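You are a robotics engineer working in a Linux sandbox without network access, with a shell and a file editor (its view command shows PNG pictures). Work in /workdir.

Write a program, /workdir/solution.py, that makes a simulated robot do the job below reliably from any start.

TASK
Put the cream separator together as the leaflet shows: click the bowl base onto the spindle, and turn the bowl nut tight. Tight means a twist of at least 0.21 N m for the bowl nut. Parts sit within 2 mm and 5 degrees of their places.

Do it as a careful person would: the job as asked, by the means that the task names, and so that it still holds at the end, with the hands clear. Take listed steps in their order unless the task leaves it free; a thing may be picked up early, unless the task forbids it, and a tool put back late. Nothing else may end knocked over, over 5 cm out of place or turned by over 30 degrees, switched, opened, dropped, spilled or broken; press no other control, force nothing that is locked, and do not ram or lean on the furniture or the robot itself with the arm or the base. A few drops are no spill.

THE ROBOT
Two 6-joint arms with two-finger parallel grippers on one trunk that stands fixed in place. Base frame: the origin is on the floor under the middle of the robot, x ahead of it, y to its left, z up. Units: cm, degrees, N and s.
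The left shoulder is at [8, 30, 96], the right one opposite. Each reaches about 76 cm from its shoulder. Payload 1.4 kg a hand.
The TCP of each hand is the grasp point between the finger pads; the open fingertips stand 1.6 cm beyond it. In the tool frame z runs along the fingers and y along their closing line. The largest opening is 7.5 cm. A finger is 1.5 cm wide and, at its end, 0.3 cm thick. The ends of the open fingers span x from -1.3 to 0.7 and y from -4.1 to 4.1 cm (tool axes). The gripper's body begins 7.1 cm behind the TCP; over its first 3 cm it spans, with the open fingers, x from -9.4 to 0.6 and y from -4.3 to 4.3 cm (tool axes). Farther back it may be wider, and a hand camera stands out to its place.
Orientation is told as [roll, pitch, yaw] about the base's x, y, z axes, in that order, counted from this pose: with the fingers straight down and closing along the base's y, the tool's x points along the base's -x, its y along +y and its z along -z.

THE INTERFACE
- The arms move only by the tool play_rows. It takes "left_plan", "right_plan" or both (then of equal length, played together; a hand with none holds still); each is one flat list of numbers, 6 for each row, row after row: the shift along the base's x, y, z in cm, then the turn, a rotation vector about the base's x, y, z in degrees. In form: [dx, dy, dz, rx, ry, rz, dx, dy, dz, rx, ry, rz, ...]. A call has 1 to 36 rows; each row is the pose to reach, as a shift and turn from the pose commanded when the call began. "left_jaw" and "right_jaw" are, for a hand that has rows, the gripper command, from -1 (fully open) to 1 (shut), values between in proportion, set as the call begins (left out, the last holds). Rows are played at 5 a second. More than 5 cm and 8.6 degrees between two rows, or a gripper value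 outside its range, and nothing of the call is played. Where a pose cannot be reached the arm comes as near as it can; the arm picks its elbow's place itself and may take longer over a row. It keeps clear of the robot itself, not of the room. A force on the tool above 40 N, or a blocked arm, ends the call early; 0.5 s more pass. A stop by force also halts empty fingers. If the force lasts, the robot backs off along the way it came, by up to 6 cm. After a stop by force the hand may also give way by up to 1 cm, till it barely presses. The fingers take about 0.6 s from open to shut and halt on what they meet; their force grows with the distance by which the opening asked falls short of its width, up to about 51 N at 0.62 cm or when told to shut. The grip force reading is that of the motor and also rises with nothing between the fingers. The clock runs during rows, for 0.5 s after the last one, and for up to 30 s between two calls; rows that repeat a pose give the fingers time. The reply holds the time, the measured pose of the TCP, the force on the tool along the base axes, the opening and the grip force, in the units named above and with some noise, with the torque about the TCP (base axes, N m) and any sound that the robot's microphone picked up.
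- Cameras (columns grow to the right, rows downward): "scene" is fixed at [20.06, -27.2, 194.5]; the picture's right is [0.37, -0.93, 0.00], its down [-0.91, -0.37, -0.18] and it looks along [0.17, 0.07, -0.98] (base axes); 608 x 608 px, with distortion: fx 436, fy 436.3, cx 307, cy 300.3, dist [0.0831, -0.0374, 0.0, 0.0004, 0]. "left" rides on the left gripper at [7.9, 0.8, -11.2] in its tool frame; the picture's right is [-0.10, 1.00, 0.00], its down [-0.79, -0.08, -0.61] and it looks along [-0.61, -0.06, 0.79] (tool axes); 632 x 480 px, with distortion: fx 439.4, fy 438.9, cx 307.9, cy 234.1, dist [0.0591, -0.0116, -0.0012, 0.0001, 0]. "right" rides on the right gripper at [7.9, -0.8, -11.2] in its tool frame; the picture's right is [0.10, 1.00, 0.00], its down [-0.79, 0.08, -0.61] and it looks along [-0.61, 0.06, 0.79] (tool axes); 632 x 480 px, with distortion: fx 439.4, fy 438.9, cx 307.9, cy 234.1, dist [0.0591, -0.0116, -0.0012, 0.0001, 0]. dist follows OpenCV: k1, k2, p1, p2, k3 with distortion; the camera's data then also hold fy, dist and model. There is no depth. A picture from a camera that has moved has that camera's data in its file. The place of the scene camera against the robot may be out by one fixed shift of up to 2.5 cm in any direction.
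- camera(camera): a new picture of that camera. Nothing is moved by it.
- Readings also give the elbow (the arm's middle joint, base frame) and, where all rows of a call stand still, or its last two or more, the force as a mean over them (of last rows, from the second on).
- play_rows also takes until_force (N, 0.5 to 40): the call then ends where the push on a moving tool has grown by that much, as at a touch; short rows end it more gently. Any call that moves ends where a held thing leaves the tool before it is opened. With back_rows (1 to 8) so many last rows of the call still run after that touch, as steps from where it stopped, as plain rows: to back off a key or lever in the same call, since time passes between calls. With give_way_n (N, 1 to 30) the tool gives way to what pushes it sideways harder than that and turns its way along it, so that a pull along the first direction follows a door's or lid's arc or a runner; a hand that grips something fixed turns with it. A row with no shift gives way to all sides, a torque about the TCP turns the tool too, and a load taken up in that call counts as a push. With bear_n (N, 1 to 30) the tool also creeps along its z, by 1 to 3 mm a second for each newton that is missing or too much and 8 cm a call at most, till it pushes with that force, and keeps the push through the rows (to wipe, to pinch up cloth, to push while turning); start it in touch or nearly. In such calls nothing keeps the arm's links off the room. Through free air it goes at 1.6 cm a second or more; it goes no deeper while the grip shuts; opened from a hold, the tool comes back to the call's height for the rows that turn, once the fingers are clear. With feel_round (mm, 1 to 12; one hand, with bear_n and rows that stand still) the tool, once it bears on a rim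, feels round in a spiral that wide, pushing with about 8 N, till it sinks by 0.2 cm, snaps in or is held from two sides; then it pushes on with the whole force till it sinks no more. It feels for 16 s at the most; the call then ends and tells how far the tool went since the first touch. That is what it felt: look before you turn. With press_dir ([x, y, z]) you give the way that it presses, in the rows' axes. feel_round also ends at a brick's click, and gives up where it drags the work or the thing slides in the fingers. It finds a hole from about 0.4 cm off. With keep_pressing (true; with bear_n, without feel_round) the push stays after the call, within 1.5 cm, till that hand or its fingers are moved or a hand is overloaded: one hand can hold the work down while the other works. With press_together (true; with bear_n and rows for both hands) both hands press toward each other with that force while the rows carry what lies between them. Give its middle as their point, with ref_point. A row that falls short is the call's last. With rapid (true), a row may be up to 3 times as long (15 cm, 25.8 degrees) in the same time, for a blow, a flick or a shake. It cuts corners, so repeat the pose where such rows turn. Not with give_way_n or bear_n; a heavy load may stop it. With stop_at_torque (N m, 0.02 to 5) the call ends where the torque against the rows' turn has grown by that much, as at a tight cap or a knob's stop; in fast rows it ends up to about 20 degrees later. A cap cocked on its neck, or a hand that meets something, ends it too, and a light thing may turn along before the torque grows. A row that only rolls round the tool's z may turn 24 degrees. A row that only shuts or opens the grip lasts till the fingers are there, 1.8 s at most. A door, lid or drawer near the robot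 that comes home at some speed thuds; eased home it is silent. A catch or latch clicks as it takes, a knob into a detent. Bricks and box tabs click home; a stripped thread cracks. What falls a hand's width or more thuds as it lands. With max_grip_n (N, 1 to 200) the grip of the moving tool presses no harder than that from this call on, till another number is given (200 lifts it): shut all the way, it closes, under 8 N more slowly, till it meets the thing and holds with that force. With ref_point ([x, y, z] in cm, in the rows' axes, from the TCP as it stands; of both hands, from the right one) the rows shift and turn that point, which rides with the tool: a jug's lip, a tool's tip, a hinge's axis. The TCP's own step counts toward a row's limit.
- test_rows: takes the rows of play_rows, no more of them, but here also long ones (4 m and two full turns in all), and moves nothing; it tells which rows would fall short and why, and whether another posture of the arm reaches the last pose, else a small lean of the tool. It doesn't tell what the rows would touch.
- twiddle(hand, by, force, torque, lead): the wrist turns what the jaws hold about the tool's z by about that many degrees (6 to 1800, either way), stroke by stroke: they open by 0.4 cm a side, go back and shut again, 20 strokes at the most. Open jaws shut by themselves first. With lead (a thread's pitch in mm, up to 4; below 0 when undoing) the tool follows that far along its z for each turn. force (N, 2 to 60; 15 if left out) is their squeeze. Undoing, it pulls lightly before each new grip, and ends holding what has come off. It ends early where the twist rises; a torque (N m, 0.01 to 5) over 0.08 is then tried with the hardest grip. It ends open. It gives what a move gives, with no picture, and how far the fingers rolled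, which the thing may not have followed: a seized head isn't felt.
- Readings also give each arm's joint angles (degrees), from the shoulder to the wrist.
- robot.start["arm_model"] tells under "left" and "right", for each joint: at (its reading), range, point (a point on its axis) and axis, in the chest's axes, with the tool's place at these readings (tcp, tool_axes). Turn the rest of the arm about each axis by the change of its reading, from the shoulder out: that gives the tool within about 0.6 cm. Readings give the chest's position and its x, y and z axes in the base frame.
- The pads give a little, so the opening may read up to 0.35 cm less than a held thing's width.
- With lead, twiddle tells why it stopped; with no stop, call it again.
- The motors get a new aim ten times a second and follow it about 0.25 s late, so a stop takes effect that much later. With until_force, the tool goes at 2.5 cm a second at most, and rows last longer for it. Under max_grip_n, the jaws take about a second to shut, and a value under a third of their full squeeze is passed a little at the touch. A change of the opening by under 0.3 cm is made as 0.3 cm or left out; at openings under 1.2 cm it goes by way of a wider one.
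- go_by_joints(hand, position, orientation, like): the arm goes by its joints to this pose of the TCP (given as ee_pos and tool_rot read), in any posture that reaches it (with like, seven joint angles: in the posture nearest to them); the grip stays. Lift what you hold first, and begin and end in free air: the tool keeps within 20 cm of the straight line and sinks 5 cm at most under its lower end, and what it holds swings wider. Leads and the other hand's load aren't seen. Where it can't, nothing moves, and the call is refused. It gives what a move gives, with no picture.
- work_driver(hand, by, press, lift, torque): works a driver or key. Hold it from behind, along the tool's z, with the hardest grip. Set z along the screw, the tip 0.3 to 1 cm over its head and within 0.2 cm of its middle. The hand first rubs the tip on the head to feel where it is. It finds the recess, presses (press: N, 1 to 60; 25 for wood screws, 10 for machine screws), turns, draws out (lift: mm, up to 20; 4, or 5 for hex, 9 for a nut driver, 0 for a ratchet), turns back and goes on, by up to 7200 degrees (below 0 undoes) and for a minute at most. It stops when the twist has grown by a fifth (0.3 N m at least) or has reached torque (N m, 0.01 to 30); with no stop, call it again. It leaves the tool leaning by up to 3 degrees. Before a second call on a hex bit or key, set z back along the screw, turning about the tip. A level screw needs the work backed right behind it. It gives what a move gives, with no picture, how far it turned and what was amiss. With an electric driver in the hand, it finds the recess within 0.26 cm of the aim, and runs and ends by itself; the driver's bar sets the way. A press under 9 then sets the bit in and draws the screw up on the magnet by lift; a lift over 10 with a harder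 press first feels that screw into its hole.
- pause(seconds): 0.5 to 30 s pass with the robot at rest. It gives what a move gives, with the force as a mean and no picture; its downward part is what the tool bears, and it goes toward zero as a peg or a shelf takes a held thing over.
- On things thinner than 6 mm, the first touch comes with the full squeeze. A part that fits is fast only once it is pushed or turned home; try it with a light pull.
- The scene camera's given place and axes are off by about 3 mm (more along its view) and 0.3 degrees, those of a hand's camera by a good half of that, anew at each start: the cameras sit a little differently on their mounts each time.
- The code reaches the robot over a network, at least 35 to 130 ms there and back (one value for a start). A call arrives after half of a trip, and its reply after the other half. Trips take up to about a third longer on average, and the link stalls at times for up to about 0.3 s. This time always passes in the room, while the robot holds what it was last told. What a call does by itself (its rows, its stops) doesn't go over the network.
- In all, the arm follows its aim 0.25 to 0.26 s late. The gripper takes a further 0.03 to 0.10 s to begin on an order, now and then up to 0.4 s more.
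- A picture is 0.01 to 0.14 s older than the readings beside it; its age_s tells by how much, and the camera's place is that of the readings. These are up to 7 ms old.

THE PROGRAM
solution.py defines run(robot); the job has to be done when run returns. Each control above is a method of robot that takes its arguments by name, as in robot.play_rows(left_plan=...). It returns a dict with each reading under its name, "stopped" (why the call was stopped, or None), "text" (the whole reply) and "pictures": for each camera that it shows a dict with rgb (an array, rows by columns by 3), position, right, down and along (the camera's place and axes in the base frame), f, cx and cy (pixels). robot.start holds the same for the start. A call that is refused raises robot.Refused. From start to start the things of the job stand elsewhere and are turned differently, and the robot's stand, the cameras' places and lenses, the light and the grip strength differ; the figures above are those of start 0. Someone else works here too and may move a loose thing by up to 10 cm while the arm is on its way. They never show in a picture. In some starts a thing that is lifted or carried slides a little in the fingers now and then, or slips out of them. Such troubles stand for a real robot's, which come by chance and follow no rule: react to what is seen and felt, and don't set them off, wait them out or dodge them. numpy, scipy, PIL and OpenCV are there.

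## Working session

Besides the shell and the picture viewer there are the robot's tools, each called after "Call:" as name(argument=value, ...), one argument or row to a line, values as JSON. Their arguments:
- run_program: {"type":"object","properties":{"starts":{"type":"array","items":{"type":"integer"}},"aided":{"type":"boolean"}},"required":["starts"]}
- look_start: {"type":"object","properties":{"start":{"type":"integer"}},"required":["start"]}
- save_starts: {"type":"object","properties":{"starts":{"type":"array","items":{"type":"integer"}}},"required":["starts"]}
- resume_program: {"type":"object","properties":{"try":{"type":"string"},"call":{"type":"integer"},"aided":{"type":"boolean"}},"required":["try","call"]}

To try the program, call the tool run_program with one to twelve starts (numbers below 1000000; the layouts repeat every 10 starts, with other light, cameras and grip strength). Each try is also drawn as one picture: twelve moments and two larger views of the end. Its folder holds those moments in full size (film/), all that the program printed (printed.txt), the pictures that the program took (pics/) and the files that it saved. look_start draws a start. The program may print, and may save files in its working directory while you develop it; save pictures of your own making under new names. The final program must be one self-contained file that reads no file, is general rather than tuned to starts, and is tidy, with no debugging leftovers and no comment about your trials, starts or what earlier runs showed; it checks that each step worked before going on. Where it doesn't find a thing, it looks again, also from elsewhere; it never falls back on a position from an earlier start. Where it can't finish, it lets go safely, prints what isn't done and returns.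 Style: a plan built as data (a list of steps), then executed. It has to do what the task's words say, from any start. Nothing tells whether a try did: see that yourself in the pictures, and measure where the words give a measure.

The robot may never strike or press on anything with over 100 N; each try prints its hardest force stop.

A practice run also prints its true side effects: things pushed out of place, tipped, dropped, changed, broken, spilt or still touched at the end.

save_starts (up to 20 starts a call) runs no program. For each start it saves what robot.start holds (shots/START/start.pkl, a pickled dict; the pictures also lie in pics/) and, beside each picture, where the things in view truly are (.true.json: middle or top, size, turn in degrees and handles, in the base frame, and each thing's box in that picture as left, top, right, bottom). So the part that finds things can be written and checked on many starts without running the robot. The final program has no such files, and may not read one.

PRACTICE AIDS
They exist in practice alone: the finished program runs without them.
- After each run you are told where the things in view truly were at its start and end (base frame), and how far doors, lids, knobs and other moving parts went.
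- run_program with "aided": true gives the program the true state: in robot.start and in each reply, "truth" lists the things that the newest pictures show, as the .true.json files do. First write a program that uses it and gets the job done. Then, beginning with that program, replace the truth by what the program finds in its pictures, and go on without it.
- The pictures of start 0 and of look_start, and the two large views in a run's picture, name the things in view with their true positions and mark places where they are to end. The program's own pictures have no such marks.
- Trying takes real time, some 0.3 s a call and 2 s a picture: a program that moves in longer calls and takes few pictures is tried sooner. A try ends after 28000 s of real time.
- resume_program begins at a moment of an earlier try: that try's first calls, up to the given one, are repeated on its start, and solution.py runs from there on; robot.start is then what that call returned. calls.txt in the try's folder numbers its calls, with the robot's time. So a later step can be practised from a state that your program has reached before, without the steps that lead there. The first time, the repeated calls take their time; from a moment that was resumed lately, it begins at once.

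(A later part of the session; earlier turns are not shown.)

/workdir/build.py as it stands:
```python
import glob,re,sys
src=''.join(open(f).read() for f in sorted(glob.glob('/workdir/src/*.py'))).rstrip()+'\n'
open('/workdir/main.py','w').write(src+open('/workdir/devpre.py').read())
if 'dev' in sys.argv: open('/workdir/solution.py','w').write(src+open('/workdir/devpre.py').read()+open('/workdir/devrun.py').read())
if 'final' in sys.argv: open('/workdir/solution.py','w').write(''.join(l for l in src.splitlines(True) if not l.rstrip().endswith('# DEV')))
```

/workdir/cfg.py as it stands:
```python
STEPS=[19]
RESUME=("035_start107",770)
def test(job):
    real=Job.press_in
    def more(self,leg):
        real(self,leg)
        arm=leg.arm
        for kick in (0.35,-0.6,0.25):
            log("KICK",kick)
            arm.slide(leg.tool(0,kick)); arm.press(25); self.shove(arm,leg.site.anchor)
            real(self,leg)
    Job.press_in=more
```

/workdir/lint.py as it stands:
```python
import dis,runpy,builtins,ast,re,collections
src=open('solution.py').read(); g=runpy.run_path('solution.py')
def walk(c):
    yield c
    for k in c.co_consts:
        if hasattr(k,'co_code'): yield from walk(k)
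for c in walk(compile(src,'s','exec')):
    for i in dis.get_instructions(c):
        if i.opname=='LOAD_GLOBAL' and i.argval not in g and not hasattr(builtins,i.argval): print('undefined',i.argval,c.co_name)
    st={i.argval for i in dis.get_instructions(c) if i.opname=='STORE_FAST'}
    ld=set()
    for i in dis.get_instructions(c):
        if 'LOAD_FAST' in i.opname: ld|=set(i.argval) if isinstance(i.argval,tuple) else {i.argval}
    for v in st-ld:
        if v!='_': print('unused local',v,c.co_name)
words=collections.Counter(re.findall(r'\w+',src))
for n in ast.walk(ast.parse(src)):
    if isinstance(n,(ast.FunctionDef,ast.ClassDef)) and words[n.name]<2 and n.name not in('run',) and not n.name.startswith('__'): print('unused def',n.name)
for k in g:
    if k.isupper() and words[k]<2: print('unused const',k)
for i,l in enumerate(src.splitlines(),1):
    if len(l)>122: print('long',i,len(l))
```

Call:
resume_program(
  try="035_start107",
  call=770,
  aided=true,
)

```text
start 107: the program ran to its end; ended at 2055 s after 70 calls; force stops 0; side effects: none; picture: runs/041_start107/film.png
truly, at the start (base frame, cm): bowl seal middle [44.6, -38.9, 76.2], turned -80.0 degrees; milk distributor middle [48.7, -18.2, 76.7], turned -85.0 degrees; cone disc middle [42.4, 31.0, 76.7], turned -89.0 degrees; cone disc middle [42.6, 22.8, 76.7], turned -89.0 degrees; cone disc middle [42.7, 14.6, 76.7], turned -89.0 degrees; cone disc middle [42.9, 6.4, 76.7], turned -89.0 degrees; cone disc middle [50.6, 31.1, 76.7], turned -89.0 degrees; cone disc middle [50.8, 22.9, 76.7], turned -89.0 degrees; cone disc middle [50.9, 14.7, 76.7], turned -89.0 degrees; top disc middle [51.1, 6.6, 77.6], turned -89.0 degrees; bowl hood middle [45.0, -49.4,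 77.6], turned -84.0 degrees; bowl guard middle [56.1, -29.3, 76.7], turned -91.0 degrees; skim spout middle [67.2, 3.1, 75.2], turned 40.0 degrees; cream spout middle [73.5, -30.5, 75.2], turned -73.0 degrees; float chamber middle [57.5, -43.0, 76.2], turned -91.0 degrees; milk float middle [55.8, -53.4, 75.0], turned -88.0 degrees
truly, at the end (base frame, cm): milk distributor middle [58.4, -13.0, 86.6], turned -74.0 degrees; cone disc middle [58.4, -13.0, 87.0], turned -132.0 degrees; cone disc middle [58.4, -13.0, 86.2], turned -119.0 degrees; cone disc middle [58.4, -13.1, 85.4], turned -114.0 degrees; cone disc middle [58.4, -13.0, 85.0], turned -112.0 degrees; cone disc middle [58.4, -13.0, 87.4], turned -132.0 degrees; cone disc middle [58.4, -13.0, 86.6], turned -124.0 degrees; cone disc middle [58.4, -13.0, 85.8], turned -123.0 degrees; top disc middle [58.5, -13.0, 88.7], turned -101.0 degrees; bowl guard middle [58.5, -13.0, 84.5], turned -81.0 degrees; skim spout middle [57.2, -10.7, 88.0], turned 120.0 degrees; cream spout middle [57.6, -14.8, 90.0], turned -119.0 degrees; float chamber middle [58.7, -12.9, 93.0], turned -61.0 degrees; milk tank middle [58.6, -13.0, 97.9], turned -103.0 degrees; tank stopper middle [58.5, -13.0, 99.4], turned -15.0 degrees; bowl base middle [58.5, -13.0, 87.1], turned -76.0 degrees
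all done
real 339 cpu 13 calls 840 pics 191
```

```bash
cd /workdir; grep -v "look\|settle\|route" runs/041_start107/log.txt | sed 's/| guard est[^|]*//; s/| float est[^|]*//; s/| cream est[^|]*//; s/| skim est[^|]*//' | cut -c1-230
```

```text
770|p186    state 770
770|p186   plan tank stopper [ 66.12 -58.35  74.65] 3 4 direct 0.5 [np.float64(0.5)]
770|p186 LEG tank stopper right 50 0 swing -4.76 2.49 to [ 58.45 -13.69  95.42] elbow 50.97 64.31
777|p187   aim 0 0.39
781|p188   aim 1 0.08
782|p188    trim [0.11 0.03 0.02] err [-0.06 -0.3   0.62 -0.28 -0.06  0.13]
784|p188   shut [ 0.13  0.01 -0.12] 2.07 52.5
786|p188   picture not matched 
786|p189   load 0.93 moved [ 0.09 -0.03 -0.1   0.21  1.07 -0.24] tilt 2.2 opening 2.07
789|p190   load 0.9 moved [-0.03  0.01  0.03 -0.02 -0.15  0.04] tilt 0.05 opening 2.07
789|p190   aim 0 0.07
789|p190    TRUTH stopper est [  0.08  -0.08 101.96] | tank est [ 0.03 -0.07 97.93] | chamber est [ 0.04 -0.01 93.01] true [ 58.5 -12.9  93. ] t0
790|p190   lowered [-0.    0.01  1.38] 0.06 [2.2, 0.0, 0.2]
790|p190    TRUTH stopper est [  0.03  -0.06 100.74] | tank est [ 0.03 -0.07 97.93] | chamber est [ 0.04 -0.01 93.01] true [ 58.5 -12.9  93. ] t0
793|p190   shove 0.82 [-0.05 -0.09 20.71]
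793|p190    TRUTH tank est [-0.05 -0.09 98.  ] | chamber est [ 0.04 -0.01 93.01] true [ 58.5 -13.   93. ] t0
793|p190   press 10 steer -0.14 shove -0.08 [-0.36 -0.02  0.84] 0.67 [2.8, 1.5, -0.1]
796|p190   shove 0.8 [-0.05  0.11 20.62]
796|p190    TRUTH tank est [-0.05  0.12 97.91] | chamber est [ 0.04 -0.01 93.01] true [ 58.5 -13.   93. ] t0
796|p190   press 10.5 steer -0.06 shove -0.02 [-0.3   0.18  0.52] 0.28 [0.6, 0.5, 0.7]
799|p190   shove 0.81 [-0.06  0.21 20.65]
799|p190    TRUTH tank est [-0.06  0.21 97.94] | chamber est [ 0.04 -0.01 93.01] true [ 58.5 -13.   93. ] t0
799|p190   press 11.0 steer -0.05 shove 0.0 [-0.27  0.27  0.21] 0.28 [-0.8, -0.6, -1.3]
802|p190   shove 0.78 [ 0.03 -0.02 20.65]
802|p190    TRUTH tank est [ 0.03 -0.02 97.94] | chamber est [ 0.04 -0.01 93.01] true [ 58.5 -13.   93. ] t0
802|p190   press 11.5 steer -0.05 shove 0.02 [-0.27  0.02  0.02] 0.28 [-0.8, 0.5, -1.0]
805|p190   shove 0.79 [-0.08  0.11 20.64]
805|p190    TRUTH tank est [-0.07  0.11 97.93] | chamber est [ 0.04 -0.01 93.01] true [ 58.5 -13.   93. ] t0
805|p190   press 25 steer -0.07 shove -0.04 [-0.32  0.18  0.01] 0.11 [-0.7, 0.4, 0.9]
805|p190 KICK 0.35
808|p190   shove 0.51 [ 0.04 -0.16 20.62]
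808|p190    TRUTH tank est [ 0.04 -0.17 97.91] | chamber est [ 0.04 -0.01 93.01] true [ 58.7 -12.9  93. ] t0
811|p190   shove 0.56 [-0.08  0.19 20.64]
811|p190    TRUTH tank est [-0.08  0.19 97.93] | chamber est [ 0.04 -0.01 93.01] true [ 58.7 -12.9  93. ] t0
811|p190   press 10 steer -0.14 shove -0.0 [-0.04  0.11  0.01] 0.44 [-1.1, 0.0, -2.8]
814|p190   shove 0.78 [ 0.11 -0.18 20.67]
814|p190    TRUTH tank est [ 0.12 -0.18 97.96] | chamber est [ 0.04 -0.01 93.01] true [ 58.6 -13.   93. ] t0
814|p190   press 25 steer -0.14 shove 0.05 [-0.24 -0.15  0.03] 0.28 [-0.2, 0.7, -0.9]
814|p190 KICK -0.6
817|p190   shove 0.79 [ 0.01 -0.05 20.69]
817|p190    TRUTH tank est [ 0.01 -0.05 97.97] | chamber est [ 0.04 -0.01 93.01] true [ 58.6 -13.   93. ] t0
820|p190   shove 0.77 [ 0.13  0.07 20.57]
820|p190    TRUTH tank est [ 0.13  0.07 97.86] | chamber est [ 0.04 -0.01 93.01] true [ 58.5 -13.   93. ] t0
820|p190   press 10 steer -0.14 shove 0.14 [-0.12  0.09 -0.07] 0.3 [-2.0, -0.5, -1.2]
823|p190   shove 0.63 [ 0.14  0.01 20.66]
823|p190    TRUTH tank est [ 0.14  0.01 97.94] | chamber est [ 0.04 -0.01 93.01] true [ 58.5 -13.   93. ] t0
823|p190   press 25 steer -0.28 shove 0.13 [-0.09  0.02  0.04] 0.23 [0.6, 0.2, 1.1]
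826|p190   shove 0.8 [-0.    0.1  20.66]
826|p190    TRUTH tank est [ 0.    0.1  97.95] | chamber est [ 0.04 -0.01 93.01] true [ 58.5 -13.   93. ] t0
826|p190   press 25 steer -0.42 shove 0.03 [-0.24  0.15  0.03] 0.33 [-1.6, -0.5, -1.4]
826|p190 KICK 0.25
829|p190   shove 0.51 [ 0.07 -0.15 20.62]
829|p190    TRUTH tank est [ 0.07 -0.15 97.91] | chamber est [ 0.04 -0.01 93.01] true [ 58.7 -12.9  93. ] t0
832|p190   shove 0.55 [ 0.07 -0.26 20.69]
832|p190    TRUTH tank est [ 0.08 -0.27 97.98] | chamber est [ 0.04 -0.01 93.01] true [ 58.7 -12.9  93. ] t0
832|p190   press 10 steer -0.14 shove -0.0 [0.04 0.07 0.03] 0.42 [-0.5, -0.1, -0.9]
835|p190   shove 0.49 [ 0.   -0.08 20.7 ]
835|p190    TRUTH tank est [-0.01 -0.09 97.98] | chamber est [ 0.04 -0.01 93.01] true [ 58.7 -12.9  93. ] t0
835|p190   press 25 steer -0.14 shove -0.0 [-0.1  -0.02  0.09] 0.23 [1.8, 0.6, -0.1]
839|p191   left [-0.02  0.01 -0.09] 0.89 [-0.02  0.02 -0.1   0.09  0.17  0.  ] tint 0.94
839|p191    TRUTH stopper est [ 0.03 -0.04 99.26] | tank est [ 0.04 -0.06 97.91] | chamber est [ 0.05 -0.   93.  ] true [ 58.7 -12.9  93. ] t0
840|p191    state 840
```

```bash
cd /workdir && cp src_bak11/*.py src/ && python3 build.py final && cmp solution.py final_b.py && for s in 115 124; do cmp solution.py runs/040_start$s/solution.py && echo "same as tried on $s"; done; python3 lint.py; python3 -c "import solution; print(callable(solution.run))"; grep -n -E "# DEV|open\(|pickle|cfg|truth|log\(" solution.py | head; echo "STEPS=range(20)" > cfg.py; for s in 115 116 117 118 119 120 121 122 123; do echo "== $s"; cut -c1-130 runs/040_start$s/printed.txt; done
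```

```text
same as tried on 115
same as tried on 124
True
336:# Each colour as log(red / green), log(blue / green) and log(brightness / the table's), then their spreads.
493:            r, g, b = np.moveaxis(np.log(values.astype(np.float32) + 4), -1, 0)
== 115
Trying again, as stopped in row 21 (right hand): the held thing left the tool; the commanded pose is now the measured one.
Trying again, as stopped in row 19 (right hand): the held thing left the tool; the commanded pose is now the measured one.
== 116
Trying again, as the milk distributor has slid in the fingers.
Trying again, as the peg is not where it was.
Trying again, as the skim spout does not sit in its place.
Trying again, as the milk tank is not where it was.
== 117
Trying again, as the fingers did not close on the cone disc.
Trying again, as the cone disc is not where it was.
== 118
Trying again, as stopped in row 8 (right hand): the held thing left the tool; the commanded pose is now the measured one.
== 119
Trying again, as the bowl seal does not go home.
Trying again, as the cream spout does not sit in its place.
== 120
Trying again, as a pose was out of reach.
Trying again, as a pose was out of reach.
Trying again, as a pose was out of reach.
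== 121
Trying again, as the peg is not where it was.
Trying again, as the bowl hood is not where it was.
== 122
Trying again, as stopped in row 15 (right hand): the held thing left the tool; the commanded pose is now the measured one.
== 123
Trying again, as stopped in row 21 (right hand): the held thing left the tool; the commanded pose is now the measured one.
```

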